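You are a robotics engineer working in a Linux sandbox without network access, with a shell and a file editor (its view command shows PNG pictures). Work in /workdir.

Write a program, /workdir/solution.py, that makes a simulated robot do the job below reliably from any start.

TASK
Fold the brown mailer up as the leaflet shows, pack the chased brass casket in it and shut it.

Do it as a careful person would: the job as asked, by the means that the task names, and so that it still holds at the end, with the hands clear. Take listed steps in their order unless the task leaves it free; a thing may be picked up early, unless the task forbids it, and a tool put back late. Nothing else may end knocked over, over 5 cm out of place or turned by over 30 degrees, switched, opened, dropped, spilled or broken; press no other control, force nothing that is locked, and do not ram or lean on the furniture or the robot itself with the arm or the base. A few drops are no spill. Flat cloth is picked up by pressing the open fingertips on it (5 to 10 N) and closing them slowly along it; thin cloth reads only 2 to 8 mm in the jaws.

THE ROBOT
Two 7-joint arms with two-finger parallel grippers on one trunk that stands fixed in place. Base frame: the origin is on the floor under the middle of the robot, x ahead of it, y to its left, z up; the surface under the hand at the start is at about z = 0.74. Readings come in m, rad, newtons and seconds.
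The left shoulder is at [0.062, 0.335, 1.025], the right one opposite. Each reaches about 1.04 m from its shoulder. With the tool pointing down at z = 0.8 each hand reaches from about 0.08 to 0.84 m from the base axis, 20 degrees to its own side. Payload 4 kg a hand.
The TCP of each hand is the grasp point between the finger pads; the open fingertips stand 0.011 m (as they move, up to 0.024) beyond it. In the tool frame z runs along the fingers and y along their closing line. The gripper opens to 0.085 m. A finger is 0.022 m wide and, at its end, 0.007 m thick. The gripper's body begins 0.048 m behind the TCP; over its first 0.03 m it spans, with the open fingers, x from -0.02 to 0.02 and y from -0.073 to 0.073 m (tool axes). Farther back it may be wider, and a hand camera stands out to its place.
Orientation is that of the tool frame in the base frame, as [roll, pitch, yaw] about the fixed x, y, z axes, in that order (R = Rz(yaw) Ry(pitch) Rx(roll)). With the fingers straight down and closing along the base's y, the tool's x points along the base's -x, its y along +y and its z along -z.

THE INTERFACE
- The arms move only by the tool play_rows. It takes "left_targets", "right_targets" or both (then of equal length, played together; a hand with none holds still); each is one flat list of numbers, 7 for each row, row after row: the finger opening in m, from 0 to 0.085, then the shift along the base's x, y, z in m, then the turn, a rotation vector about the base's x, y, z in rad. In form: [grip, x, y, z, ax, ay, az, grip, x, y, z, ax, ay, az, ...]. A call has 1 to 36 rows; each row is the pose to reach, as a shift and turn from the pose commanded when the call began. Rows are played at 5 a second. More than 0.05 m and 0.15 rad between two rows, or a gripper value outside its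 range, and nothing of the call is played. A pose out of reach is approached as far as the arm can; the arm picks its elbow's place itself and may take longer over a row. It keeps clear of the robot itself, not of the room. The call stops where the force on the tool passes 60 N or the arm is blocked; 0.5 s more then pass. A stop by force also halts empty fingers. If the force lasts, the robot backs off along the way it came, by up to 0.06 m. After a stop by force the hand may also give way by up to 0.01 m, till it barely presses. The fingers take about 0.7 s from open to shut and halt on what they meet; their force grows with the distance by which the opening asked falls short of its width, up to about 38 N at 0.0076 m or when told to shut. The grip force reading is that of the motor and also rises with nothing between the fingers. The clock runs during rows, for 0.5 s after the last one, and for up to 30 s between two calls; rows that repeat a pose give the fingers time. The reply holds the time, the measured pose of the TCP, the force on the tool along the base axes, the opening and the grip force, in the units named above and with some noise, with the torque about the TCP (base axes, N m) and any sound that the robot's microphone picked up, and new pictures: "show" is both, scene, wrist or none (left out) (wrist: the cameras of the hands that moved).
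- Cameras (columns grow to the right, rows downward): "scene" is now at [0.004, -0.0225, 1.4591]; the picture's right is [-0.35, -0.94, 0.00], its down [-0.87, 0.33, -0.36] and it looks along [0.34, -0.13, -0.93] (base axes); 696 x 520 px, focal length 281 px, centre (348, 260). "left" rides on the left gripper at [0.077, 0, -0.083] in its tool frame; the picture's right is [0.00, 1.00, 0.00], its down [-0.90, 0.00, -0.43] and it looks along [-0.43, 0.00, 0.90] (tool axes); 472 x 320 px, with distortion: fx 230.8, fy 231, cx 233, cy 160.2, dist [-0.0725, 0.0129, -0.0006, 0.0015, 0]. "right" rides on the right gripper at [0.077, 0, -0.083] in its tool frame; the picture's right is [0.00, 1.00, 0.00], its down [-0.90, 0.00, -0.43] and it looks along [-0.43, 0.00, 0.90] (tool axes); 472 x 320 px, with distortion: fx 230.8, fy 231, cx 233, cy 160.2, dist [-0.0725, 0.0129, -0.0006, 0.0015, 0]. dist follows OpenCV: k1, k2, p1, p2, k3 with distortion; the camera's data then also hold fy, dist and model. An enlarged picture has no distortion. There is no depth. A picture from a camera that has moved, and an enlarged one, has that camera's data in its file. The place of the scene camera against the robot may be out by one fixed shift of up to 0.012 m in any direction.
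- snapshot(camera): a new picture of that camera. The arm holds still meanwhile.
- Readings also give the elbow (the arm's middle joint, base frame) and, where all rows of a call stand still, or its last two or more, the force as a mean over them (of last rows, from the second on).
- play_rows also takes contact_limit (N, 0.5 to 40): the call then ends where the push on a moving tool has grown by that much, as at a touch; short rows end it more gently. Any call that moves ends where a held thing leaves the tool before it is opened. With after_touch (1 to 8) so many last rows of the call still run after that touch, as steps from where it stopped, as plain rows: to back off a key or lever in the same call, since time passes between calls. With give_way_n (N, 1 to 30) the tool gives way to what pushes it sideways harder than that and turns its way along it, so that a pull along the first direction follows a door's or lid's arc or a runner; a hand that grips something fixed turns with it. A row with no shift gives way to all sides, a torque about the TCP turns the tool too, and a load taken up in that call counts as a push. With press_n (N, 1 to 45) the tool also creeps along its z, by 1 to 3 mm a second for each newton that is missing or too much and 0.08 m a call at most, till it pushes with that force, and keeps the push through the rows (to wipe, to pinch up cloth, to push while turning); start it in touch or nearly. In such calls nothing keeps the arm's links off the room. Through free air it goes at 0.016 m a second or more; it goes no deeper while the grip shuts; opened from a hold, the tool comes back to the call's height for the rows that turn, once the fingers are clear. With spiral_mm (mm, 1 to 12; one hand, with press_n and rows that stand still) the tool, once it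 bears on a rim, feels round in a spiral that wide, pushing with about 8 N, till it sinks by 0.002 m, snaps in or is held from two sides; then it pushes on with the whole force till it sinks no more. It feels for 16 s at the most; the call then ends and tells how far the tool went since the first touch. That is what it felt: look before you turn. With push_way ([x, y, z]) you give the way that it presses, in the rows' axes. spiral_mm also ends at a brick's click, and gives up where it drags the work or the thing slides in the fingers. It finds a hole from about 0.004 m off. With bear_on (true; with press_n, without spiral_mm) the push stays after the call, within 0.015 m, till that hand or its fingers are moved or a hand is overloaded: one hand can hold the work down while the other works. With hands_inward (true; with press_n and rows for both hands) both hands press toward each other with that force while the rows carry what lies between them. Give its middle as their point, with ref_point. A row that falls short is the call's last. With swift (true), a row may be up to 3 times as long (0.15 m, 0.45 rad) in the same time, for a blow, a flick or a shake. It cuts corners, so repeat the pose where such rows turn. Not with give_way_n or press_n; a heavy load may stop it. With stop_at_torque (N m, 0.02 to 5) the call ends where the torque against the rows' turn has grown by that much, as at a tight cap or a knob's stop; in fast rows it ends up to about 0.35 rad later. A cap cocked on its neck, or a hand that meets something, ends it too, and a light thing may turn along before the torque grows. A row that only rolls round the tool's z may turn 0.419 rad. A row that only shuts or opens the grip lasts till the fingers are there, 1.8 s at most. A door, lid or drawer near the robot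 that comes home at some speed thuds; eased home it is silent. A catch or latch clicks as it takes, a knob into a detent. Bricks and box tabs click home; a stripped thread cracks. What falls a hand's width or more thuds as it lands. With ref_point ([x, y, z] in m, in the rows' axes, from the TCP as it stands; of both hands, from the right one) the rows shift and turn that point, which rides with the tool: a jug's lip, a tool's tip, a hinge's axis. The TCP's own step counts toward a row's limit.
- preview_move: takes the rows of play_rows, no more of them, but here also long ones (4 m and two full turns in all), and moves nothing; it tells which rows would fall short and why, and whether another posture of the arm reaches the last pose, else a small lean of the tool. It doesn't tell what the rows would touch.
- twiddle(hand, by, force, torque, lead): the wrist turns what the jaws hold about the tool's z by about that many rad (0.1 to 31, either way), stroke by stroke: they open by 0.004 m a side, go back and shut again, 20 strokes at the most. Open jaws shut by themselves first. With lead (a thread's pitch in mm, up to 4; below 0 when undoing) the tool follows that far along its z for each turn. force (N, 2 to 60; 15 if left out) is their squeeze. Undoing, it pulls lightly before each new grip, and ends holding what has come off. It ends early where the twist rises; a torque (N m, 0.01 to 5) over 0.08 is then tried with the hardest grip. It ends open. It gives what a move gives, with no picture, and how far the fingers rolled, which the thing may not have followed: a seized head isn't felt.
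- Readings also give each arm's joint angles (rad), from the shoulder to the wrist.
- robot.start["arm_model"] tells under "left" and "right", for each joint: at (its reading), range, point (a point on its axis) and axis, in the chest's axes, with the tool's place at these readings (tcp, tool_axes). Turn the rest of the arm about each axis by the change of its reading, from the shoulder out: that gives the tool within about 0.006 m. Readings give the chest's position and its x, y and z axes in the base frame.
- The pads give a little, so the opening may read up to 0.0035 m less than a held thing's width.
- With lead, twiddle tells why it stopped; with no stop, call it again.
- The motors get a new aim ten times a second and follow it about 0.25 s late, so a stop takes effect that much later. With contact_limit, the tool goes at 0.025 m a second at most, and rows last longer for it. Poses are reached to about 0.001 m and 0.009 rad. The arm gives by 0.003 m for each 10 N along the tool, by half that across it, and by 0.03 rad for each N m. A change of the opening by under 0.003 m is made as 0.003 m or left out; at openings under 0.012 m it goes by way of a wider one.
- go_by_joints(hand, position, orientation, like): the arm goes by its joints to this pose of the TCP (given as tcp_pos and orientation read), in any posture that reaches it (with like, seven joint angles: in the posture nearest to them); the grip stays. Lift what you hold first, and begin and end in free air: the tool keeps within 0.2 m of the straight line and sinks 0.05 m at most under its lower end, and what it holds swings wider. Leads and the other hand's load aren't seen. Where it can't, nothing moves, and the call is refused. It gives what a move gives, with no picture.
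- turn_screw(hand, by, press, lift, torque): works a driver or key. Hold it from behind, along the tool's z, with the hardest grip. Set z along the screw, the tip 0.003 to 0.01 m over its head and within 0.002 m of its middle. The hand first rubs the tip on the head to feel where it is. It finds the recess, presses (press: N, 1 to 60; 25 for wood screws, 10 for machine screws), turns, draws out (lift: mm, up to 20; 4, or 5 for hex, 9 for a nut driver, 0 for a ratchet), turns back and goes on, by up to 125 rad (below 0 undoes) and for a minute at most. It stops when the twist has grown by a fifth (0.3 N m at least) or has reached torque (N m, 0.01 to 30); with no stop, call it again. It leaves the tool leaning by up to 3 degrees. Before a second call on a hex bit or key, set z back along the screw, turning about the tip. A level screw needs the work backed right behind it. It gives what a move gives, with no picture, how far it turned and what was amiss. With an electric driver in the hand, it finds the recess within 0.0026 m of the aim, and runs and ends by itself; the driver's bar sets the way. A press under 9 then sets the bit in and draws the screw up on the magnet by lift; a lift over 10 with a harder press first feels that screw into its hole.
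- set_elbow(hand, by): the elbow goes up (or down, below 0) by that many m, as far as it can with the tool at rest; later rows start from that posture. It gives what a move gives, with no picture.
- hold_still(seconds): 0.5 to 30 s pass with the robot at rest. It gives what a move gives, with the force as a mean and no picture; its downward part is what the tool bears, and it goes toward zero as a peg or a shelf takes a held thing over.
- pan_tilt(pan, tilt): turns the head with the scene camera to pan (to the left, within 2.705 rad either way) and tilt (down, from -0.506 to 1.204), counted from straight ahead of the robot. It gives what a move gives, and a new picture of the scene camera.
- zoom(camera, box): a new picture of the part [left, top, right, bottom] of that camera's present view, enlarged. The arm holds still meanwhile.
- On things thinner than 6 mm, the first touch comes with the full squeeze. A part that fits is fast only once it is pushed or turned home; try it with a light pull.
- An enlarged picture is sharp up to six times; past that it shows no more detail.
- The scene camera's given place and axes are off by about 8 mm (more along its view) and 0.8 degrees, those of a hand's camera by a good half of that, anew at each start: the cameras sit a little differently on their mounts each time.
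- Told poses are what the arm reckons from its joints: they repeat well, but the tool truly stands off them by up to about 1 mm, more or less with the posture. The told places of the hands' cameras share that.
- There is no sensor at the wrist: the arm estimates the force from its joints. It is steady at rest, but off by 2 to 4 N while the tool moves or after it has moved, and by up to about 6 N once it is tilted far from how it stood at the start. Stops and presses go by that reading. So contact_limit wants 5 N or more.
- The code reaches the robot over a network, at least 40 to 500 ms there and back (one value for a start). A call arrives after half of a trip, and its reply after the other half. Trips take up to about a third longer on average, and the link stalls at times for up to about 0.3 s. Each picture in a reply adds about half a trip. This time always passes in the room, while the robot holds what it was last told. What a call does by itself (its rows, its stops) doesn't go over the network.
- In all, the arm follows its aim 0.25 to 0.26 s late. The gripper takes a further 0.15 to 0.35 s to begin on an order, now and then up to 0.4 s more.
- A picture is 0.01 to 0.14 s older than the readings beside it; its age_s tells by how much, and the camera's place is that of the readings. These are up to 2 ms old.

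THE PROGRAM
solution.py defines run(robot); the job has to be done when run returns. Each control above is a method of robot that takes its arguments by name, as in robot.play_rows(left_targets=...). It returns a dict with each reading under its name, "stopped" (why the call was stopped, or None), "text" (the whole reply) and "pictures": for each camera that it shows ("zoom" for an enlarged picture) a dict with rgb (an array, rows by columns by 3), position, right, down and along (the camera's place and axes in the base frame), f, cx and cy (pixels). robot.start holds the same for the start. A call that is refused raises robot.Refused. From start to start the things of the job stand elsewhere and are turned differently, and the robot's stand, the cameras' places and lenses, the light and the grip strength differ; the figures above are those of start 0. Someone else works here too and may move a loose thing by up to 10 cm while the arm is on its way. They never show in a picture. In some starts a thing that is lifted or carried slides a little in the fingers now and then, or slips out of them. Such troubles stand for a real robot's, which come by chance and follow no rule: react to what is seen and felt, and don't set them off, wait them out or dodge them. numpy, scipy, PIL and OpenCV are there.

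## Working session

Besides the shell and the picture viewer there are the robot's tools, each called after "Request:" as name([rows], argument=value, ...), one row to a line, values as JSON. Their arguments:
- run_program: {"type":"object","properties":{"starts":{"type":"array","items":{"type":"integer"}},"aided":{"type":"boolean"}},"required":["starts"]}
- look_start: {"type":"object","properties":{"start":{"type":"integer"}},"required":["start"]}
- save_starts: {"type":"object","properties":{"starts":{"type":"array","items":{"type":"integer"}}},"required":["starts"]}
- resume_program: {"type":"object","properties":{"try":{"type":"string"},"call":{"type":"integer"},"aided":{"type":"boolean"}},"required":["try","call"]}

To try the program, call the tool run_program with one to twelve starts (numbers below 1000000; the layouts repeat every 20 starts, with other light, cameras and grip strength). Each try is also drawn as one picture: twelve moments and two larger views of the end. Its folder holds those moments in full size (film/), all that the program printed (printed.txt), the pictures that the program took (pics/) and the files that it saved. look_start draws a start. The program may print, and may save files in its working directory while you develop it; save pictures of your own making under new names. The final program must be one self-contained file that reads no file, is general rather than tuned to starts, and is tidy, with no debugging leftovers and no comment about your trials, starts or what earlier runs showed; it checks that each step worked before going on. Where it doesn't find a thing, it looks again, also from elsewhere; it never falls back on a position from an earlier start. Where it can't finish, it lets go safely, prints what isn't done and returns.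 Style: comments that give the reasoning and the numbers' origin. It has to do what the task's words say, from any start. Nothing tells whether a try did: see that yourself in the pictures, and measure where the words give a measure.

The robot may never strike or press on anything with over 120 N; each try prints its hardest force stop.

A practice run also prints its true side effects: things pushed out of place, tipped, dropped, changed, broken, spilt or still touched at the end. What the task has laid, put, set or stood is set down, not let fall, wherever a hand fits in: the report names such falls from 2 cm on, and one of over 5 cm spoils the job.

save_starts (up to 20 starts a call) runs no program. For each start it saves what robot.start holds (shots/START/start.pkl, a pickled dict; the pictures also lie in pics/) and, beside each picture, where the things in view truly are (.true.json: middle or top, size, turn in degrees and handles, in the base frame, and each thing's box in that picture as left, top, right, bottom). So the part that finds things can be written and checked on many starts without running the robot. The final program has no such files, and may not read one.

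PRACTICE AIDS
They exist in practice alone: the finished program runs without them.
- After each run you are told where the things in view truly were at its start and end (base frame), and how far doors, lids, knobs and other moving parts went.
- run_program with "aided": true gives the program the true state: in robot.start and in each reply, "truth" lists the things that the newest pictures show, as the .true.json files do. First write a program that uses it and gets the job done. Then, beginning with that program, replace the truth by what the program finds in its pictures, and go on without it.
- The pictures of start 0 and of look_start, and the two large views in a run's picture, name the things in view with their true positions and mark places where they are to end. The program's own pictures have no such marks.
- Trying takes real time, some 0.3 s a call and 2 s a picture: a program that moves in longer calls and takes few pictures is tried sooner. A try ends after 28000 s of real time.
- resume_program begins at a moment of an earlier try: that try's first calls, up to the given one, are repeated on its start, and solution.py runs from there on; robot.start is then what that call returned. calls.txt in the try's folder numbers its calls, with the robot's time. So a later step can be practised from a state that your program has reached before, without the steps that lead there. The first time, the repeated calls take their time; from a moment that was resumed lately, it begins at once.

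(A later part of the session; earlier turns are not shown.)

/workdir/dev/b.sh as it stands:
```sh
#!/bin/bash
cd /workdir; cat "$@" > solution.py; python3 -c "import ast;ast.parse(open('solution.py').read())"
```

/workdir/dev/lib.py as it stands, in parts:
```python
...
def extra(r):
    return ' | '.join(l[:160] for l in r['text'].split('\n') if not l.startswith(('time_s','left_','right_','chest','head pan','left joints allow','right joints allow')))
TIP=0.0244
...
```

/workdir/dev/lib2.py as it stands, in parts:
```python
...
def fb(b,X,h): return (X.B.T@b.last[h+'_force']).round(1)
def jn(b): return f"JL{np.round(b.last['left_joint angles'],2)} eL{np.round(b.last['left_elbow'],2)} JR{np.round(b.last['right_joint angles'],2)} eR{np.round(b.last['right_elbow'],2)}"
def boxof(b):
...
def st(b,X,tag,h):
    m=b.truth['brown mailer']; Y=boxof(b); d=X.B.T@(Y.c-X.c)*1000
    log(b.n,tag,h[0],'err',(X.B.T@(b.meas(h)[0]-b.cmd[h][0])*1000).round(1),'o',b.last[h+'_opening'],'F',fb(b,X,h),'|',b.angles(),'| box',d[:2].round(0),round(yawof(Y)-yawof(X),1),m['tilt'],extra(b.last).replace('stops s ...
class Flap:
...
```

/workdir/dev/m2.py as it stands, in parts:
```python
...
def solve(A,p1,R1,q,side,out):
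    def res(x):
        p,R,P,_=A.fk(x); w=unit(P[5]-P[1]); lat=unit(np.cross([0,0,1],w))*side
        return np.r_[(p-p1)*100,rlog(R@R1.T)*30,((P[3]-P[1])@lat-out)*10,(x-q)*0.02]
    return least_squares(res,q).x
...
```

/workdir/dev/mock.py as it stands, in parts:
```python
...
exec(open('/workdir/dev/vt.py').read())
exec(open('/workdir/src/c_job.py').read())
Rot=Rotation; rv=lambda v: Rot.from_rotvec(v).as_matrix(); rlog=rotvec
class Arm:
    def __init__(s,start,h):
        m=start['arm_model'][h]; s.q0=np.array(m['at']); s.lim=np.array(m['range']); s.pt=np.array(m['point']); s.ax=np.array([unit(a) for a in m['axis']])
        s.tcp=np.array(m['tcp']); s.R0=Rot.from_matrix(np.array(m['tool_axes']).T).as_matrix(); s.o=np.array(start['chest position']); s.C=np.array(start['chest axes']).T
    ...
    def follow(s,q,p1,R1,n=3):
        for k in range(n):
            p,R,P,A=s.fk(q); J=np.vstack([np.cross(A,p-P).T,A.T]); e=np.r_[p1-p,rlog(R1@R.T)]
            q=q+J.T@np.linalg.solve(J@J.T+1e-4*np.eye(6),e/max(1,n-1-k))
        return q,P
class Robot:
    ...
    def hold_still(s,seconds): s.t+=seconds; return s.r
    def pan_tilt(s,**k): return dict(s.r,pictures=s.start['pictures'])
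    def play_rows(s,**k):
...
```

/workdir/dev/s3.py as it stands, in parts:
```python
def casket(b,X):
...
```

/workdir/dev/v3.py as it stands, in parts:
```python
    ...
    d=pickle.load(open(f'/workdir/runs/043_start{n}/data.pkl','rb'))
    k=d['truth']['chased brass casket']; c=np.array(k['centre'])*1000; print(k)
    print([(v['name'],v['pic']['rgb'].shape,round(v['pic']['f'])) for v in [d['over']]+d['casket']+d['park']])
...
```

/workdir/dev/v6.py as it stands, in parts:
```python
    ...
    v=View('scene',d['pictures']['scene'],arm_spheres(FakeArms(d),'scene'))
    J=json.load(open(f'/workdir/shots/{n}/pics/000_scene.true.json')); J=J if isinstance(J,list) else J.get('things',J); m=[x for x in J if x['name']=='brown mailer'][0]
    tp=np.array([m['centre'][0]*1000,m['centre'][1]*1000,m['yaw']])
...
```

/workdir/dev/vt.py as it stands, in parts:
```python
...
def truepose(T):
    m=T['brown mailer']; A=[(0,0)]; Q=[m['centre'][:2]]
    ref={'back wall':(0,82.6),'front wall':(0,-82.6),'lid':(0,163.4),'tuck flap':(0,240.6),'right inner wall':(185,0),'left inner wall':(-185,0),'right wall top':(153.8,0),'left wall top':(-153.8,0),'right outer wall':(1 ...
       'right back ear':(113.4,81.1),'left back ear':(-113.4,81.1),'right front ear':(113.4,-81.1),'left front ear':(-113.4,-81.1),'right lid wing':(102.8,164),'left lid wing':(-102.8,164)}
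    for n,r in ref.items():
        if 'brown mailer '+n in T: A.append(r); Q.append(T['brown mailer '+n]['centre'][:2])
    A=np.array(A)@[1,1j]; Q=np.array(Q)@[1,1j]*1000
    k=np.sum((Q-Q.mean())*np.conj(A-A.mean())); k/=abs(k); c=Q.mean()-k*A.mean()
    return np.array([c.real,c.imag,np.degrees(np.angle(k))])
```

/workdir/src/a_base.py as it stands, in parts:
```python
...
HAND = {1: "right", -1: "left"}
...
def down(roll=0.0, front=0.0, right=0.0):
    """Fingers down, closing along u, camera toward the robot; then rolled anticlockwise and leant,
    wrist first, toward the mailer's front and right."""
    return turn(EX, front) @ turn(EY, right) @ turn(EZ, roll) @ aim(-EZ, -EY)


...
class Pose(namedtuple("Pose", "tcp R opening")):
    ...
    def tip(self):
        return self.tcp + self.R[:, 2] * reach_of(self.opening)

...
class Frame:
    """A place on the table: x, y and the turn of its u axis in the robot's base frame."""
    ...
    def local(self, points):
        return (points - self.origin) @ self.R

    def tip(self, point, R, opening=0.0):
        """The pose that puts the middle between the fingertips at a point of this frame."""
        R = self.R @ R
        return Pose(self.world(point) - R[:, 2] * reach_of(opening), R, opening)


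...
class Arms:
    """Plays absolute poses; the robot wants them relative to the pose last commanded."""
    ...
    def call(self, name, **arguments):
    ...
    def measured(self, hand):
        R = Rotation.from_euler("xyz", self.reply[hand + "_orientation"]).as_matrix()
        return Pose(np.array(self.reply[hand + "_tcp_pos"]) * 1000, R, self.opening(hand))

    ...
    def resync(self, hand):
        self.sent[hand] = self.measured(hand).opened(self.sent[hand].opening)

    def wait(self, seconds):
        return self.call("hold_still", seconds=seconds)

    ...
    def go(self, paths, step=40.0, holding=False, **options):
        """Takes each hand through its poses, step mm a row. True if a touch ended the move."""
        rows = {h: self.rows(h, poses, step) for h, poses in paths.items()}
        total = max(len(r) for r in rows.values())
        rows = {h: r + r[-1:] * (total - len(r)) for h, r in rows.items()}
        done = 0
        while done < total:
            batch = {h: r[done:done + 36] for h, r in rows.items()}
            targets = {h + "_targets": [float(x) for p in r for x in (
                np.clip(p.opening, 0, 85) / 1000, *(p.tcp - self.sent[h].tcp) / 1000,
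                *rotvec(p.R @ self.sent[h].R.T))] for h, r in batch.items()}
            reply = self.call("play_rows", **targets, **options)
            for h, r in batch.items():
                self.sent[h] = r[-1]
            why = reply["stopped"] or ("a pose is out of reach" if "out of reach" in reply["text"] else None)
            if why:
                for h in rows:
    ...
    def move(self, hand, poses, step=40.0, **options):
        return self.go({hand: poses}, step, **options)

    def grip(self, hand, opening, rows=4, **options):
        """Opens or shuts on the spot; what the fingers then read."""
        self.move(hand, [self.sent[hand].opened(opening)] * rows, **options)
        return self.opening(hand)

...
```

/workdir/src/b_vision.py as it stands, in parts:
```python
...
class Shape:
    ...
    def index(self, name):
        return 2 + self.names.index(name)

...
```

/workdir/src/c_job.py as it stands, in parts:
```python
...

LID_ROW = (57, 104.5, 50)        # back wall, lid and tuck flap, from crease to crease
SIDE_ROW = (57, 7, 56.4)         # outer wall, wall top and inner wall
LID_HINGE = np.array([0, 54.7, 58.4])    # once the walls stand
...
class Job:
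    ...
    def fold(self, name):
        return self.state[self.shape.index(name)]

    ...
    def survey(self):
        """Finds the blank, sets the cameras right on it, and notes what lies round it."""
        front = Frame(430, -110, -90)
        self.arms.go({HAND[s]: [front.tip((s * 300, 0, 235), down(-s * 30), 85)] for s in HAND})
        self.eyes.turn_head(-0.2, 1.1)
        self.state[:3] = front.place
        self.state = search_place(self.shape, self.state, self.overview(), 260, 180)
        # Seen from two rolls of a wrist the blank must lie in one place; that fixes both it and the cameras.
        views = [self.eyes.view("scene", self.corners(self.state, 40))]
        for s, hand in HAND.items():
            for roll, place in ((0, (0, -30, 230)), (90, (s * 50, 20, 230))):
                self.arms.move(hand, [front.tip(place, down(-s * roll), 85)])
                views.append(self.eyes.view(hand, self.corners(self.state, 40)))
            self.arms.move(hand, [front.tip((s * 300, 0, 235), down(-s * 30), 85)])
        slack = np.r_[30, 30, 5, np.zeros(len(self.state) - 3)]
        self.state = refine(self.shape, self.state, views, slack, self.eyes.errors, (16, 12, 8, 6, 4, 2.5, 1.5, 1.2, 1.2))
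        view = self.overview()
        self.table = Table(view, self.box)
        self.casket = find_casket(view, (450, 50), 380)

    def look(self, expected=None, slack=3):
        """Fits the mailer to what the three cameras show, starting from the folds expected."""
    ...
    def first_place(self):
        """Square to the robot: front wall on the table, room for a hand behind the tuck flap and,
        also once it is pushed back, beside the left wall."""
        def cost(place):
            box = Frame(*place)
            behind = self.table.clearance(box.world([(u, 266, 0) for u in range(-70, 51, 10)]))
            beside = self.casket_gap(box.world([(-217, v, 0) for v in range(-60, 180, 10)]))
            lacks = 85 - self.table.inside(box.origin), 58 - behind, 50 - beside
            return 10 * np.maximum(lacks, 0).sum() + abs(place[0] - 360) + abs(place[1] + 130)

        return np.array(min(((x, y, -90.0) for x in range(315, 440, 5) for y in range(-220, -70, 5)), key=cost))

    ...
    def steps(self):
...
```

```bash
cd /workdir && cat > dev/m3.py <<'E'
exec(open('/workdir/dev/m2.py').read().split("if __name__")[0])
R=Robot(5); front=Frame(430,-110,-90)
for s,side,q0,outs in ((1,-1,[-1.35,0.62,-1.55,2.2,0.58,0.98,2.2],(.2,)),(-1,1,[0.45,0.25,-0.35,2.0,0,0.75,2.0],(.03,))):
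    A=R.arm[HAND[s]]
    for out in outs:
        p=Frame(345,-140,-90).tip((s*210,-20,150),down(-s*25,right=s*8)); q=solve(A,p.tcp/1000,p.R,np.array(q0),side,out)
        p=front.tip((s*300,0,235),down(-s*30),85); q,P=A.follow(q,p.tcp/1000,p.R,30); print(s,q.round(2),P[3])
E
python3 dev/m3.py
python3 - <<'E'
p='/workdir/src/c_job.py'; s=open(p).read()
s=s.replace("""        self.arms.go({HAND[s]: [front.tip((s * 300, 0, 235), down(-s * 30), 85)] for s in HAND})
""","""        aside = {s: front.tip((s * 300, 0, 235), down(-s * 30), 85) for s in HAND}
        for s, hand in HAND.items():
            self.arms.repose(hand, aside[s], POSTURE[s])
""").replace("""            self.arms.move(hand, [front.tip((s * 300, 0, 235), down(-s * 30), 85)])
""","""            self.arms.move(hand, [aside[s]])
""")
open(p,'w').write(s)
p='/workdir/src/a_base.py'; s=open(p).read()
s=s.replace('''    def grip(self, hand, opening''','''    def repose(self, hand, pose, joints):
        """To a pose in the posture nearest to these joint angles."""
        self.call("go_by_joints", hand=hand, position=(pose.tcp / 1000).tolist(), like=joints,
                  orientation=Rotation.from_matrix(pose.R).as_euler("xyz").tolist())
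        self.resync(hand)

    def grip(self, hand, opening''')
open(p,'w').write(s)
E
cat > src/z_dev.py <<'E'


import pickle, time, traceback
np.set_printoptions(precision=1, suppress=True, linewidth=250)
def log(*a):
    with open('log.txt', 'a') as f: print(*a, file=f)
def short(n): return ''.join(w[0] for w in n.replace('wing', 'lid wing').replace('tuck', 'tuck flap').split()).upper()
class Spy:
    """counts calls, keeps the truth"""
    def __init__(s, robot):
        s.r = robot; s.start = robot.start; s.Refused = robot.Refused; s.n = 0; s.T = {}; s.age = {}; s.note(robot.start); s.job = None; s.rec = []
    def note(s, r):
        for t in r.get('truth') or []:
            k = t['name'].replace('brown mailer ', '').replace('lid wing', 'wing').replace('tuck flap', 'tuck'); s.T[k] = t; s.age[k] = s.n
    def __getattr__(s, name):
        def f(**k):
            s.n += 1; r = getattr(s.r, name)(**k); s.note(r)
            if name == 'zoom': s.rec.append(dict(name=k['camera'], pic={**r['pictures']['zoom'], 'rgb': cv2.imencode('.png', r['pictures']['zoom']['rgb'])[1]}, reply={a: b for a, b in s.job.arms.reply.items() if a not in ('pictures', 'truth', 'arm_model')}))
            elif name != 'pan_tilt':
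                hs = [h for h in ('left', 'right') if h + '_targets' in k or k.get('hand') == h]; X = s.job.box; ex = ' | '.join(l[:130] for l in r['text'].split('\n') if l and not l.startswith(('time_s', 'left_', 'right_', 'chest', 'head pan', 'left joints', 'right joints', 'stops so')))
                with open('detail.txt', 'a') as o:
                    print(s.n, f"{r['time_s']:.0f}", name[:4], *[f"{h[0]} {X.local(Arms.measured(type('A', (Arms,), dict(reply=r, __init__=lambda s: None))(), h).tip)} o{r[h + '_opening'] * 1000:.1f} F{np.array(r[h + '_force']) @ X.R}" for h in hs], '|', s.angles(), '|', (s.pose() - X.place if s.T else ''), s.T.get('brown mailer', {}).get('tilt'), ex, file=o)
            return r
        return f
    def angles(s): return ' '.join(f"{short(n)}={t['now']:.0f}" for n, t in sorted(s.T.items()) if abs(t.get('now', 0)) >= 3 and s.age[n] == s.n)
    def pose(s):
        m = s.T['brown mailer']; A = [(0, 0)]; Q = [m['centre'][:2]]; last = s.age['brown mailer']
        piv = {'back wall': (0, 54), 'front wall': (0, -54), 'right outer wall': (93.1, 0), 'left outer wall': (-93.1, 0)}
        for sd, k in (('right', 1), ('left', -1)):
            if abs(s.T.get(sd + ' outer wall', {}).get('now', 9)) < 2: piv.update({sd + ' wall top': (k * 150.2, 0), sd + ' inner wall': (k * 157, 0)})
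        for n, p in piv.items():
            if s.age.get(n, -9) >= last and 'pivot' in s.T[n]: A.append(p); Q.append(s.T[n]['pivot'][:2])
        if len(A) < 3: return np.array([m['centre'][0] * 1000, m['centre'][1] * 1000, m['yaw']])
        A = np.array(A) @ [1, 1j]; Q = np.array(Q) @ [1, 1j] * 1000
        k = np.sum((Q - Q.mean()) * np.conj(A - A.mean())); k /= abs(k); c = Q.mean() - k * A.mean()
        return np.array([c.real, c.imag, np.degrees(np.angle(k))])
class Dev(Job):
    def true_state(self):
        spy = self.arms.robot; x = self.state.copy(); x[:3] = spy.pose()
        for n in self.shape.names[1:]:
            if n in spy.T: x[self.shape.index(n)] = spy.T[n].get('now', 0)
        return x
    def report(self, prior=None, slacks=None):
        spy = self.arms.robot; self.k = getattr(self, 'k', 0) + 1
        tr = self.true_state() if spy.T else None
        pickle.dump(dict(stage=self.stage, views=spy.rec, prior=prior, slacks=slacks, est=self.state, truth=tr, errors=self.eyes.errors, T=spy.T, fresh={n: spy.n - a for n, a in spy.age.items()}, call=spy.n), open(f'look{self.k:02d}.pkl', 'wb')); spy.rec = []
        r = self.arms.reply; head = f"{self.k} c{spy.n} t{r['time_s']:.0f} {self.stage} {self.state[:3]}"
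        if tr is None: return log(head, *[f'{short(n)}={self.fold(n):.0f}' for n in self.shape.names[1:] if abs(self.fold(n)) > 3])
        e = self.state - tr
        log(head, 'err', e[:3], *[f'{short(n)}={tr[i]:.0f}{e[i]:+.0f}' for n in self.shape.names[1:] for i in [self.shape.index(n)] if abs(e[i]) > 3 or (prior is not None and slacks[i] >= 10)], 'clicks' * bool(self.arms.clicks), self.arms.clicks or '')
        if CHEAT: self.state = np.where(abs(e) > np.r_[1.5, 1.5, 1, np.full(len(e) - 3, 3)], tr, self.state)
    def survey(self):
        super().survey(); self.report(); k = self.arms.robot.T.get('chased brass casket')
        log('  edge', self.table.edge, 'casket', self.casket and self.casket.place, k and (k['centre'], k['yaw']), 'goal', self.first_place())
    def fit(self, state, views, slacks):
        self.state = super().fit(state, views, slacks); self.report(state, slacks); return self.state
def run(robot):
    spy = Spy(robot); job = spy.job = Dev(spy)
    try:
        for f, *a in job.steps():
            job.stage = f.__name__ + ''.join(f'{x:+d}' for x in a)
            with open('detail.txt', 'a') as o: print('#', job.stage, np.round(job.arms.reply['left_joint angles'], 2).tolist(), np.round(job.arms.reply['right_joint angles'], 2).tolist(), file=o)
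            f(*a)
        job.arms.wait(10); job.look(); log('DONE')
    except Exception:
        log('FAILED', job.stage, spy.n, traceback.format_exc()[-400:])
CHEAT = True
E
```

```text
Traceback (most recent call last):
  File "/workdir/dev/m3.py", line 1, in <module>
    exec(open('/workdir/dev/m2.py').read().split("if __name__")[0])
    ~~~~^^^^^^^^^^^^^^^^^^^^^^^^^^^^^^^^^^^^^^^^^^^^^^^^^^^^^^^^^^^
  File "<string>", line 1
    exec(open('/workdir/dev/mock.py').read().split("
                                                   ^
SyntaxError: unterminated string literal (detected at line 1)
```

```bash
cd /workdir && sed -i '1s/.*/__name__="x"; exec(open("\/workdir\/dev\/m2.py").read())/' dev/m3.py && python3 dev/m3.py
```

```text
1 [-1.09  0.57 -1.34  1.77  0.58  1.28  2.22] [ 0.15 -0.53  1.38]
-1 [ 0.22  0.28 -0.17  1.74  0.05  1.13  2.21] [0.17 0.31 1.43]
```

```bash
cd /workdir && cat >> src/c_job.py <<'E'
POSTURE = {1: [-1.09, 0.57, -1.34, 1.77, 0.58, 1.28, 2.22], -1: [0.22, 0.28, -0.17, 1.74, 0.05, 1.13, 2.21]}
E
dev/b.sh src/a_base.py src/b_vision.py src/c_job.py src/z_dev.py
```

```text
(no output)
```

Request:
run_program(starts=[0,8,17,12], aided=true)

```text
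start 0: the program ran to its end; ended at 567 s after 262 calls; force stops 0; side effects: mailer is still touched; mailer left inner is still touched; picture: runs/044_start0/film.png
truly, at the start (base frame, m): brown mailer middle [0.385, -0.175, 0.741], turned -42.0 degrees; chased brass casket middle [0.482, 0.148, 0.756], turned -176.0 degrees; brown mailer inside top [0.387, -0.172, 0.743], turned -42.0 degrees; brown mailer right inner wall middle [0.522, -0.299, 0.741], turned to 0.0 degrees (shut 90.0, open 0.0); brown mailer right wall top middle [0.499, -0.278, 0.741], turned to 0.0 degrees (shut 90.0, open 0.0); brown mailer right outer wall middle [0.475, -0.256, 0.741], turned to -0.0 degrees (shut 90.0, open 0.0); brown mailer right front ear middle [0.415, -0.311, 0.741], turned to -0.0 degrees (shut 90.0, open 0.0); brown mailer right back ear middle [0.523, -0.19, 0.741], turned to 0.0 degrees (shut 90.0, open 0.0); brown mailer right lid wing middle [0.571, -0.122, 0.741], turned to 0.0 degrees (shut 90.0, open 0.0); brown mailer tuck flap middle [0.546, 0.004, 0.741], turned to -0.0 degrees (shut 90.0, open 0.0); brown mailer front wall middle [0.33, -0.236, 0.741], turned to 0.0 degrees (shut 90.0, open 0.0); brown mailer back wall middle [0.44, -0.113, 0.741], turned to -0.0 degrees (shut 90.0, open 0.0); brown mailer left lid wing middle [0.418, 0.016, 0.741], turned to 0.0 degrees (shut 90.0, open 0.0); brown mailer lid middle [0.494, -0.053, 0.741], turned to -0.0 degrees (shut 90.0, open 0.0); leaflet middle [0.798, -0.084, 0.873], turned -101.0 degrees; brown mailer left back ear middle [0.355, -0.038, 0.741], turned to 0.0 degrees (shut 90.0, open 0.0)
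truly, at the end (base frame, m): brown mailer middle [0.467, -0.156, 0.741], turned -84.0 degrees; chased brass casket middle [0.482, 0.148, 0.756], turned -176.0 degrees; brown mailer inside top [0.471, -0.156, 0.743], turned -84.0 degrees; brown mailer front wall middle [0.41, -0.162, 0.77], turned to 84.0 degrees (shut 90.0, open 0.0); brown mailer left front ear middle [0.424, -0.068, 0.771], turned to 84.8 degrees (shut 90.0, open 0.0); brown mailer back wall middle [0.533, -0.149, 0.767], turned to 63.5 degrees (shut 90.0, open 0.0); brown mailer left back ear middle [0.503, -0.056, 0.776], turned to 75.7 degrees (shut 90.0, open 0.0); brown mailer left outer wall middle [0.455, -0.04, 0.758], turned to 34.3 degrees (shut 90.0, open 0.0); brown mailer left inner wall middle [0.455, -0.04, 0.793], turned to 74.7 degrees (shut 90.0, open 0.0); brown mailer right lid wing middle [0.594, -0.247, 0.83], turned to -1.4 degrees (shut 90.0, open 0.0); brown mailer left wall top middle [0.453, -0.016, 0.777], turned to 43.9 degrees (shut 90.0, open 0.0); brown mailer right front ear middle [0.443, -0.251, 0.771], turned to 85.6 degrees (shut 90.0, open 0.0); brown mailer right back ear middle [0.521, -0.245, 0.776], turned to 81.2 degrees (shut 90.0, open 0.0); brown mailer lid middle [0.582, -0.144, 0.83], turned to -17.7 degrees (shut 90.0, open 0.0); brown mailer left lid wing middle [0.56, -0.058, 0.844], turned to 71.6 degrees (shut 90.0, open 0.0); brown mailer right outer wall middle [0.479, -0.271, 0.76], turned to 40.2 degrees (shut 90.0, open 0.0)
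truly, parts that move: brown mailer right inner wall turns from 90 (shut) to 0 (open) degrees: 0 at the start, -0.9 to 111 on the way, 57.6 at the end; brown mailer right wall top turns from 90 (shut) to 0 (open) degrees: 0 at the start, 0 to 73.7 on the way, 40.3 at the end; brown mailer right outer wall turns from 90 (shut) to 0 (open) degrees: -0 at the start, -0 to 91 on the way, 40.2 at the end; brown mailer right front ear turns from 90 (shut) to 0 (open) degrees: -0 at the start, -26.2 to 149 on the way, 85.6 at the end; brown mailer right back ear turns from 90 (shut) to 0 (open) degrees: 0 at the start, -16.1 to 141.8 on the way, 81.2 at the end; brown mailer right lid wing turns from 90 (shut) to 0 (open) degrees: 0 at the start, -1.7 to 0 on the way, -1.4 at the end; brown mailer tuck flap turns from 90 (shut) to 0 (open) degrees: -0 at the start, -0 to 6.7 on the way, -0 at the end; brown mailer front wall turns from 90 (shut) to 0 (open) degrees: 0 at the start, 0 to 145.7 on the way, 84 at the end

start 8: the program ran to its end; ended at 555 s after 255 calls; force stops 0; side effects: mailer is still touched; mailer left inner is still touched; picture: runs/044_start8/film.png
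truly, at the start (base frame, m): brown mailer middle [0.346, -0.039, 0.741], turned -82.0 degrees; chased brass casket middle [0.355, 0.221, 0.756], turned -42.0 degrees; brown mailer inside top [0.35, -0.038, 0.743], turned -82.0 degrees; brown mailer right lid wing middle [0.523, -0.118, 0.741], turned to 0.0 degrees (shut 90.0, open 0.0); brown mailer right back ear middle [0.442, -0.14, 0.741], turned to 0.0 degrees (shut 90.0, open 0.0); brown mailer left lid wing middle [0.494, 0.086, 0.741], turned to 0.0 degrees (shut 90.0, open 0.0); brown mailer right wall top middle [0.368, -0.191, 0.741], turned to 0.0 degrees (shut 90.0, open 0.0); brown mailer right inner wall middle [0.372, -0.222, 0.741], turned to 0.0 degrees (shut 90.0, open 0.0); brown mailer right outer wall middle [0.363, -0.16, 0.741], turned to -0.0 degrees (shut 90.0, open 0.0); brown mailer left back ear middle [0.411, 0.085, 0.741], turned to 0.0 degrees (shut 90.0, open 0.0); brown mailer lid middle [0.508, -0.016, 0.741], turned to -0.0 degrees (shut 90.0, open 0.0); brown mailer back wall middle [0.428, -0.027, 0.741], turned to -0.0 degrees (shut 90.0, open 0.0); brown mailer left inner wall middle [0.32, 0.145, 0.741], turned to 0.0 degrees (shut 90.0, open 0.0); brown mailer tuck flap middle [0.584, -0.005, 0.741], turned to -0.0 degrees (shut 90.0, open 0.0); brown mailer left wall top middle [0.325, 0.114, 0.741], turned to 0.0 degrees (shut 90.0, open 0.0); brown mailer left outer wall middle [0.329, 0.082, 0.741], turned to -0.0 degrees (shut 90.0, open 0.0)
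truly, at the end (base frame, m): brown mailer middle [0.468, -0.141, 0.741], turned -86.0 degrees; chased brass casket middle [0.355, 0.221, 0.756], turned -42.0 degrees; brown mailer inside top [0.472, -0.141, 0.743], turned -86.0 degrees; brown mailer front wall middle [0.411, -0.145, 0.769], turned to 82.4 degrees (shut 90.0, open 0.0); brown mailer left front ear middle [0.427, -0.051, 0.772], turned to 82.7 degrees (shut 90.0, open 0.0); brown mailer back wall middle [0.534, -0.137, 0.767], turned to 64.3 degrees (shut 90.0, open 0.0); brown mailer left back ear middle [0.506, -0.043, 0.776], turned to 76.9 degrees (shut 90.0, open 0.0); brown mailer left outer wall middle [0.46, -0.025, 0.758], turned to 35.3 degrees (shut 90.0, open 0.0); brown mailer left inner wall middle [0.46, -0.026, 0.793], turned to 73.2 degrees (shut 90.0, open 0.0); brown mailer right lid wing middle [0.591, -0.236, 0.831], turned to -1.4 degrees (shut 90.0, open 0.0); brown mailer left wall top middle [0.458, -0.001, 0.778], turned to 45.6 degrees (shut 90.0, open 0.0); brown mailer right front ear middle [0.44, -0.237, 0.772], turned to 81.9 degrees (shut 90.0, open 0.0); brown mailer right back ear middle [0.519, -0.232, 0.776], turned to 78.8 degrees (shut 90.0, open 0.0); brown mailer lid middle [0.583, -0.133, 0.831], turned to -18.4 degrees (shut 90.0, open 0.0); brown mailer left lid wing middle [0.563, -0.046, 0.845], turned to 73.1 degrees (shut 90.0, open 0.0); brown mailer right outer wall middle [0.476, -0.256, 0.76], turned to 39.9 degrees (shut 90.0, open 0.0)
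truly, parts that move: brown mailer right lid wing turns from 90 (shut) to 0 (open) degrees: 0 at the start, -1.5 to 0 on the way, -1.4 at the end; brown mailer right back ear turns from 90 (shut) to 0 (open) degrees: 0 at the start, -19.4 to 138.4 on the way, 78.8 at the end; brown mailer left lid wing turns from 90 (shut) to 0 (open) degrees: 0 at the start, -2 to 121.4 on the way, 73.1 at the end; brown mailer right wall top turns from 90 (shut) to 0 (open) degrees: 0 at the start, 0 to 68.4 on the way, 35.4 at the end; brown mailer right inner wall turns from 90 (shut) to 0 (open) degrees: 0 at the start, -1.6 to 111.7 on the way, 54 at the end; brown mailer right outer wall turns from 90 (shut) to 0 (open) degrees: -0 at the start, -0 to 91.9 on the way, 39.9 at the end; brown mailer left back ear turns from 90 (shut) to 0 (open) degrees: 0 at the start, -19.4 to 143.4 on the way, 76.9 at the end; brown mailer lid turns from 90 (shut) to 0 (open) degrees: -0 at the start, -37.3 to 21.7 on the way, -18.4 at the end

start 17: the program ran to its end; ended at 498 s after 201 calls; force stops 1, the hardest at 60 N; side effects: mailer is still touched; mailer left inner is still touched; picture: runs/044_start17/film.png
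truly, at the start (base frame, m): brown mailer middle [0.373, -0.172, 0.741], turned -70.0 degrees; chased brass casket middle [0.392, 0.19, 0.756], turned -85.0 degrees; brown mailer inside top [0.377, -0.171, 0.743], turned -70.0 degrees; brown mailer right inner wall middle [0.437, -0.346, 0.741], turned to 0.0 degrees (shut 90.0, open 0.0); brown mailer right back ear middle [0.488, -0.251, 0.741], turned to 0.0 degrees (shut 90.0, open 0.0); brown mailer right wall top middle [0.426, -0.316, 0.741], turned to 0.0 degrees (shut 90.0, open 0.0); brown mailer right outer wall middle [0.415, -0.287, 0.741], turned to -0.0 degrees (shut 90.0, open 0.0); brown mailer right lid wing middle [0.563, -0.212, 0.741], turned to 0.0 degrees (shut 90.0, open 0.0); brown mailer right front ear middle [0.336, -0.307, 0.741], turned to -0.0 degrees (shut 90.0, open 0.0); brown mailer back wall middle [0.45, -0.143, 0.741], turned to -0.0 degrees (shut 90.0, open 0.0); brown mailer left lid wing middle [0.491, -0.019, 0.741], turned to 0.0 degrees (shut 90.0, open 0.0); brown mailer lid middle [0.526, -0.115, 0.741], turned to -0.0 degrees (shut 90.0, open 0.0); brown mailer left back ear middle [0.41, -0.038, 0.741], turned to 0.0 degrees (shut 90.0, open 0.0); brown mailer left inner wall middle [0.309, 0.001, 0.741], turned to 0.0 degrees (shut 90.0, open 0.0); brown mailer left wall top middle [0.319, -0.028, 0.741], turned to 0.0 degrees (shut 90.0, open 0.0); brown mailer tuck flap middle [0.599, -0.089, 0.741], turned to -0.0 degrees (shut 90.0, open 0.0)
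truly, at the end (base frame, m): brown mailer middle [0.468, -0.144, 0.742], turned -85.0 degrees; chased brass casket middle [0.392, 0.19, 0.756], turned -85.0 degrees; brown mailer inside top [0.472, -0.144, 0.744], turned -85.0 degrees; brown mailer left inner wall middle [0.46, -0.053, 0.832], turned to 1.8 degrees (shut 90.0, open 0.0); brown mailer front wall middle [0.413, -0.149, 0.77], turned to 88.0 degrees (shut 90.0, open 0.0); brown mailer left wall top middle [0.459, -0.043, 0.802], turned to 25.6 degrees (shut 90.0, open 0.0); brown mailer back wall middle [0.522, -0.14, 0.771], turned to 89.3 degrees (shut 90.0, open 0.0); brown mailer right inner wall middle [0.475, -0.23, 0.77], turned to 86.6 degrees (shut 90.0, open 0.0); brown mailer left lid wing middle [0.528, -0.036, 0.851], turned to -0.8 degrees (shut 90.0, open 0.0); brown mailer right outer wall middle [0.476, -0.238, 0.77], turned to 89.5 degrees (shut 90.0, open 0.0); brown mailer right front ear middle [0.445, -0.237, 0.769], turned to 89.4 degrees (shut 90.0, open 0.0); brown mailer right wall top middle [0.476, -0.234, 0.798], turned to 92.7 degrees (shut 90.0, open 0.0); brown mailer right back ear middle [0.506, -0.231, 0.769], turned to 89.5 degrees (shut 90.0, open 0.0); brown mailer left outer wall middle [0.46, -0.047, 0.771], turned to 80.4 degrees (shut 90.0, open 0.0); brown mailer left back ear middle [0.491, -0.052, 0.77], turned to 88.7 degrees (shut 90.0, open 0.0); brown mailer left front ear middle [0.429, -0.057, 0.771], turned to 88.4 degrees (shut 90.0, open 0.0)
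truly, parts that move: brown mailer right inner wall turns from 90 (shut) to 0 (open) degrees: 0 at the start, -1.3 to 109.2 on the way, 86.6 at the end; brown mailer right back ear turns from 90 (shut) to 0 (open) degrees: 0 at the start, -14.1 to 142.7 on the way, 89.5 at the end; brown mailer right wall top turns from 90 (shut) to 0 (open) degrees: 0 at the start, 0 to 97.2 on the way, 92.7 at the end; brown mailer right outer wall turns from 90 (shut) to 0 (open) degrees: -0 at the start, -0 to 91.3 on the way, 89.5 at the end; brown mailer right lid wing turns from 90 (shut) to 0 (open) degrees: 0 at the start, -1.1 to 0 on the way, -1 at the end; brown mailer right front ear turns from 90 (shut) to 0 (open) degrees: -0 at the start, -25 to 146.9 on the way, 89.4 at the end; brown mailer back wall turns from 90 (shut) to 0 (open) degrees: -0 at the start, -1.3 to 141.6 on the way, 89.3 at the end; brown mailer left lid wing turns from 90 (shut) to 0 (open) degrees: 0 at the start, -0.9 to 0 on the way, -0.8 at the end

start 12: the program ran to its end; ended at 233 s after 104 calls; force stops 1, the hardest at 60 N; side effects: mailer is still touched; picture: runs/044_start12/film.png
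truly, at the start (base frame, m): brown mailer middle [0.465, -0.12, 0.741], turned -109.0 degrees; chased brass casket middle [0.531, 0.255, 0.756], turned -119.0 degrees; brown mailer inside top [0.468, -0.121, 0.743], turned -109.0 degrees; brown mailer right back ear middle [0.505, -0.254, 0.741], turned to 0.0 degrees (shut 90.0, open 0.0); brown mailer right wall top middle [0.415, -0.266, 0.741], turned to 0.0 degrees (shut 90.0, open 0.0); brown mailer right outer wall middle [0.425, -0.235, 0.741], turned to -0.0 degrees (shut 90.0, open 0.0); brown mailer right inner wall middle [0.405, -0.295, 0.741], turned to 0.0 degrees (shut 90.0, open 0.0); brown mailer left inner wall middle [0.524, 0.055, 0.741], turned to 0.0 degrees (shut 90.0, open 0.0); brown mailer right lid wing middle [0.587, -0.27, 0.741], turned to 0.0 degrees (shut 90.0, open 0.0); brown mailer right front ear middle [0.351, -0.201, 0.741], turned to -0.0 degrees (shut 90.0, open 0.0); brown mailer left wall top middle [0.514, 0.026, 0.741], turned to 0.0 degrees (shut 90.0, open 0.0); brown mailer back wall middle [0.543, -0.147, 0.741], turned to -0.0 degrees (shut 90.0, open 0.0); brown mailer left front ear middle [0.425, 0.014, 0.741], turned to -0.0 degrees (shut 90.0, open 0.0); brown mailer left outer wall middle [0.504, -0.004, 0.741], turned to -0.0 degrees (shut 90.0, open 0.0); brown mailer lid middle [0.619, -0.173, 0.741], turned to -0.0 degrees (shut 90.0, open 0.0); brown mailer front wall middle [0.387, -0.093, 0.741], turned to 0.0 degrees (shut 90.0, open 0.0)
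truly, at the end (base frame, m): brown mailer middle [0.457, -0.135, 0.741], turned -93.0 degrees; chased brass casket middle [0.531, 0.255, 0.756], turned -119.0 degrees; brown mailer inside top [0.461, -0.135, 0.743], turned -93.0 degrees; brown mailer left front ear middle [0.382, -0.018, 0.745], turned to 1.0 degrees (shut 90.0, open 0.0); brown mailer back wall middle [0.522, -0.138, 0.768], turned to 68.7 degrees (shut 90.0, open 0.0); brown mailer left inner wall middle [0.466, 0.05, 0.742], turned to -0.0 degrees (shut 90.0, open 0.0); brown mailer left wall top middle [0.465, 0.019, 0.742], turned to 0.1 degrees (shut 90.0, open 0.0); brown mailer front wall middle [0.375, -0.131, 0.744], turned to 5.8 degrees (shut 90.0, open 0.0); brown mailer left outer wall middle [0.463, -0.013, 0.742], turned to 0.0 degrees (shut 90.0, open 0.0); brown mailer right outer wall middle [0.451, -0.257, 0.742], turned to 0.0 degrees (shut 90.0, open 0.0); brown mailer right back ear middle [0.516, -0.252, 0.767], turned to -1.0 degrees (shut 90.0, open 0.0); brown mailer right front ear middle [0.371, -0.244, 0.745], turned to 0.9 degrees (shut 90.0, open 0.0); brown mailer right wall top middle [0.45, -0.289, 0.742], turned to 0.1 degrees (shut 90.0, open 0.0); brown mailer lid middle [0.551, -0.14, 0.843], turned to -0.2 degrees (shut 90.0, open 0.0); brown mailer left back ear middle [0.504, -0.044, 0.775], turned to 82.3 degrees (shut 90.0, open 0.0); brown mailer right inner wall middle [0.448, -0.32, 0.742], turned to 0.0 degrees (shut 90.0, open 0.0)
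truly, parts that move: brown mailer right back ear turns from 90 (shut) to 0 (open) degrees: 0 at the start, -5 to 0 on the way, -1 at the end; brown mailer right wall top turns from 90 (shut) to 0 (open) degrees: 0 at the start, 0 to 0.1 on the way, 0.1 at the end; brown mailer right outer wall turns from 90 (shut) to 0 (open) degrees: -0 at the start, -0 to 0.3 on the way, 0 at the end; brown mailer right inner wall turns from 90 (shut) to 0 (open) degrees: 0 at the start, 0 to 0 on the way, 0 at the end; brown mailer left inner wall turns from 90 (shut) to 0 (open) degrees: 0 at the start, 0 to 0 on the way, -0 at the end; brown mailer right lid wing turns from 90 (shut) to 0 (open) degrees: 0 at the start, 0 to 0 on the way, -0 at the end; brown mailer right front ear turns from 90 (shut) to 0 (open) degrees: -0 at the start, -0 to 1.1 on the way, 0.9 at the end; brown mailer left wall top turns from 90 (shut) to 0 (open) degrees: 0 at the start, 0 to 0.1 on the way, 0.1 at the end
```

```bash
cd /workdir; cat runs/044_start0/log.txt | cut -c1-220; echo; cut -c1-200 runs/044_start12/log.txt; echo; tail -12 runs/044_start17/log.txt | cut -c1-220
```

```text
1 c16 t25 survey [ 385.2 -174.8  -41.6] err [ 0.5 -0.1  0.5]  
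  edge 236.0 casket [476.  147.5   5. ] ([0.482, 0.148, 0.756], -176.0) goal [ 355. -150.  -90.]
2 c24 t37 slide [ 356.2 -149.4  -61.2] err [ 0.7 -0.4  0.4]  
3 c32 t49 slide [ 355.  -150.   -80.5] err [ 0.3 -0.2  0.4]  
4 c40 t59 slide [ 354.7 -150.2  -87.8] err [ 0.1 -0.2  0.3]  
5 c57 t104 break_front [ 355.2 -150.6  -88. ] err [ 0.6 -0.3  0.3] FW=17-0 L=6-0 TF=1-0  
6 c79 t162 back_wall [ 354.9 -150.6  -87.9] err [0.2 0.4 0.4] BW=81+1 L=-15-2 RBE=-4+1 LBE=-4+2  
7 c86 t174 push_back [ 458.1 -148.9  -87.6] err [0.1 0.8 0.3] BW=72-0  
8 c103 t214 front_wall [ 459.6 -148.4  -87.9] err [-0.3  0.6  0.4] FW=87-1 RFE=-12+1 LFE=-12-0  
9 c114 t239 ear-1+1 [ 460.  -148.5  -87.8] err [0.  0.5 0.4] BW=72-1 LBE=82+0  
10 c122 t257 ear-1-1 [ 460.9 -148.6  -87.7] err [0.8 0.4 0.4] FW=76-1 LFE=85-0  
11 c135 t285 ear+1+1 [ 460.3 -148.8  -87.6] err [-0.7  1.2  0.6] BW=69-0 RBE=81+1  
12 c143 t303 ear+1-1 [ 460.4 -149.5  -87.6] err [-0.7  0.8  0.5] FW=75-0 RFE=86+0  
13 c152 t317 first_side [ 461.5 -150.5  -87.4] err [-0.4  1.2  0.4] FW=87-1  
14 c169 t356 first_side [ 462.4 -154.5  -88.1] err [0.3 0.  0.2] ROW=49+1 RWT=20-4 RIW=4+6  
15 c178 t370 first_side [ 464.8 -154.4  -86.4] err [0.8 1.4 0. ] BW=92+1 RBE=81+7 LBE=88-1  
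16 c190 t403 roll_side+1 [ 467.  -154.9  -85. ] err [1.  1.8 0.2] RBE=88+1 RFE=86+0 ROW=51+39 RWT=41+36 RIW=58+50  
17 c195 t408 look [ 467.1 -156.   -84.8] err [1.1 0.8 0.2] L=-16-3 RBE=81+4  
18 c203 t420 seat_side+1-22 [ 467.2 -156.3  -84.6] err [1.2 0.5 0.4] FW=85-1 BW=81+1 L=-16-3 ROW=50-7 RWT=41+49 RIW=58+28  
19 c223 t465 raise_side-1 [ 467.8 -154.   -84.3] err [0.4 1.  0.4] ROW=34+16 RWT=46-4 RIW=70-11 LOW=49+1 LWT=21-6 LIW=5+4  
20 c235 t498 roll_side-1 [ 467.4 -154.7  -84.1] err [-0.4  0.3  0.6] L=-16-4 LBE=82+7 LFE=85+0 LOW=51+41 LWT=39+38 LIW=60+43  
21 c243 t509 seat_side-1+0 [ 467.8 -154.5  -84.1] err [-0.2  0.5  0.4] FW=84+1 BW=81+1 RWT=46-4 LWT=43+43 LIW=60+19  
22 c256 t551 wing-1 [ 467.  -154.   -83.6] err [-0.4  0.  -0. ] BW=61+9 L=-18-8 ROW=32+6 RWT=43+7 RIW=62+9 LFE=85-3 LLW=72+30  
FAILED wing+1 262  60, 190), down(-s * 80)), grip(0, 30, 60), grip(0, 30)])
    ~~~~~~~~~^^^^^^^^^^^^^^^^^^^^^^^^^^^^^^^^^^^^^^^^^^^^^^^^^^^^^^^^^^^^^^^^^^^^^^^^^^^^^^^^^^
  File "solution.py", line 194, in move
    return self.go({hand: poses}, step, **options)
           ~~~~~~~^^^^^^^^^^^^^^^^^^^^^^^^^^^^^^^^
  File "solution.py", line 181, in go
    raise Setback(why)
<run_path>.Setback: a pose is out of reach


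1 c16 t25 survey [ 470.9 -125.4 -107.7] err [ 6.4 -5.5  1.1]  
  edge 274.0 casket [526.  250.5  61. ] ([0.531, 0.255, 0.756], -119.0) goal [ 365. -130.  -90.]
2 c24 t37 slide [ 424.1 -134.8  -96.6] err [ 5.7 -6.5  1.3]  
3 c32 t51 slide [ 369.8 -136.2  -90.3] err [ 5.8 -7.4  1.2]  
4 c49 t96 break_front [ 370.7 -137.1  -91.4] err [ 5.8 -7.2  1.2] FW=6+1 L=0-0 TF=1+15  
5 c71 t156 back_wall [ 366.  -139.   -91.5] err [ 5.7 -7.   1.2] BW=79+2 L=-0-20 RBE=-1-1 LBE=-1-2  
6 c78 t167 push_back [ 462.6 -141.   -91.5] err [ 6.1 -5.4  1.3] BW=70-1  
7 c92 t205 front_wall [ 458.2 -140.7  -93.4] err [ 1.5 -5.4 -0.7] FW=6+75 BW=70-4 RFE=1-4 LFE=1-3  
8 c103 t230 ear-1+1 [ 463.6 -140.1  -91.6] err [ 6.4 -5.1  1.2] BW=69-1 LBE=82-2  
FAILED ear-1-1 104 ^^^^^^^^^^^^^^^^
  File "solution.py", line 194, in move
    return self.go({hand: poses}, step, **options)
           ~~~~~~~^^^^^^^^^^^^^^^^^^^^^^^^^^^^^^^^
  File "solution.py", line 181, in go
    raise Setback(why)
<run_path>.Setback: stopped in row 8 (left hand): the force on the tool passed its limit at 60 N (the readings are from after the stop); the commanded pose is now the measured one


12 c154 t386 first_side [ 465.5 -132.6  -88.6] err [ 2.5 -0.1 -0.4] ROW=50-0 RWT=22-6 RIW=3+8  
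13 c163 t403 first_side [ 468.6 -134.1  -85.5] err [ 2.7  0.5 -0.5] BW=90+0 RBE=83+3 LBE=86+1  
14 c175 t439 roll_side+1 [ 468.7 -133.9  -85.4] err [ 2.7  0.6 -0.4] RBE=90+8 RFE=89-7 ROW=90-1 RWT=80-5 RIW=99+7  
15 c180 t445 look [ 467.3 -134.4  -85. ] err [ 1.4 -0.  -0. ] L=-15-4 RBE=90-4 RFE=89-5  
16 c188 t458 seat_side+1-22 [ 467.  -134.5  -85.1] err [ 1.1 -0.1 -0.1] FW=88+1 BW=90+1 L=-15-3 RBE=90-4 RFE=90-5 RWT=93-4 RIW=87+6 clicks 2
FAILED raise_side-1 201 olution.py", line 194, in move
    return self.go({hand: poses}, step, **options)
           ~~~~~~~^^^^^^^^^^^^^^^^^^^^^^^^^^^^^^^^
  File "solution.py", line 181, in go
    raise Setback(why)
<run_path>.Setback: stopped in row 20 (right hand): the force on the tool passed its limit at 60 N (the readings are from after the stop) (hand on the other arm); the commanded pose is now the measured one
```

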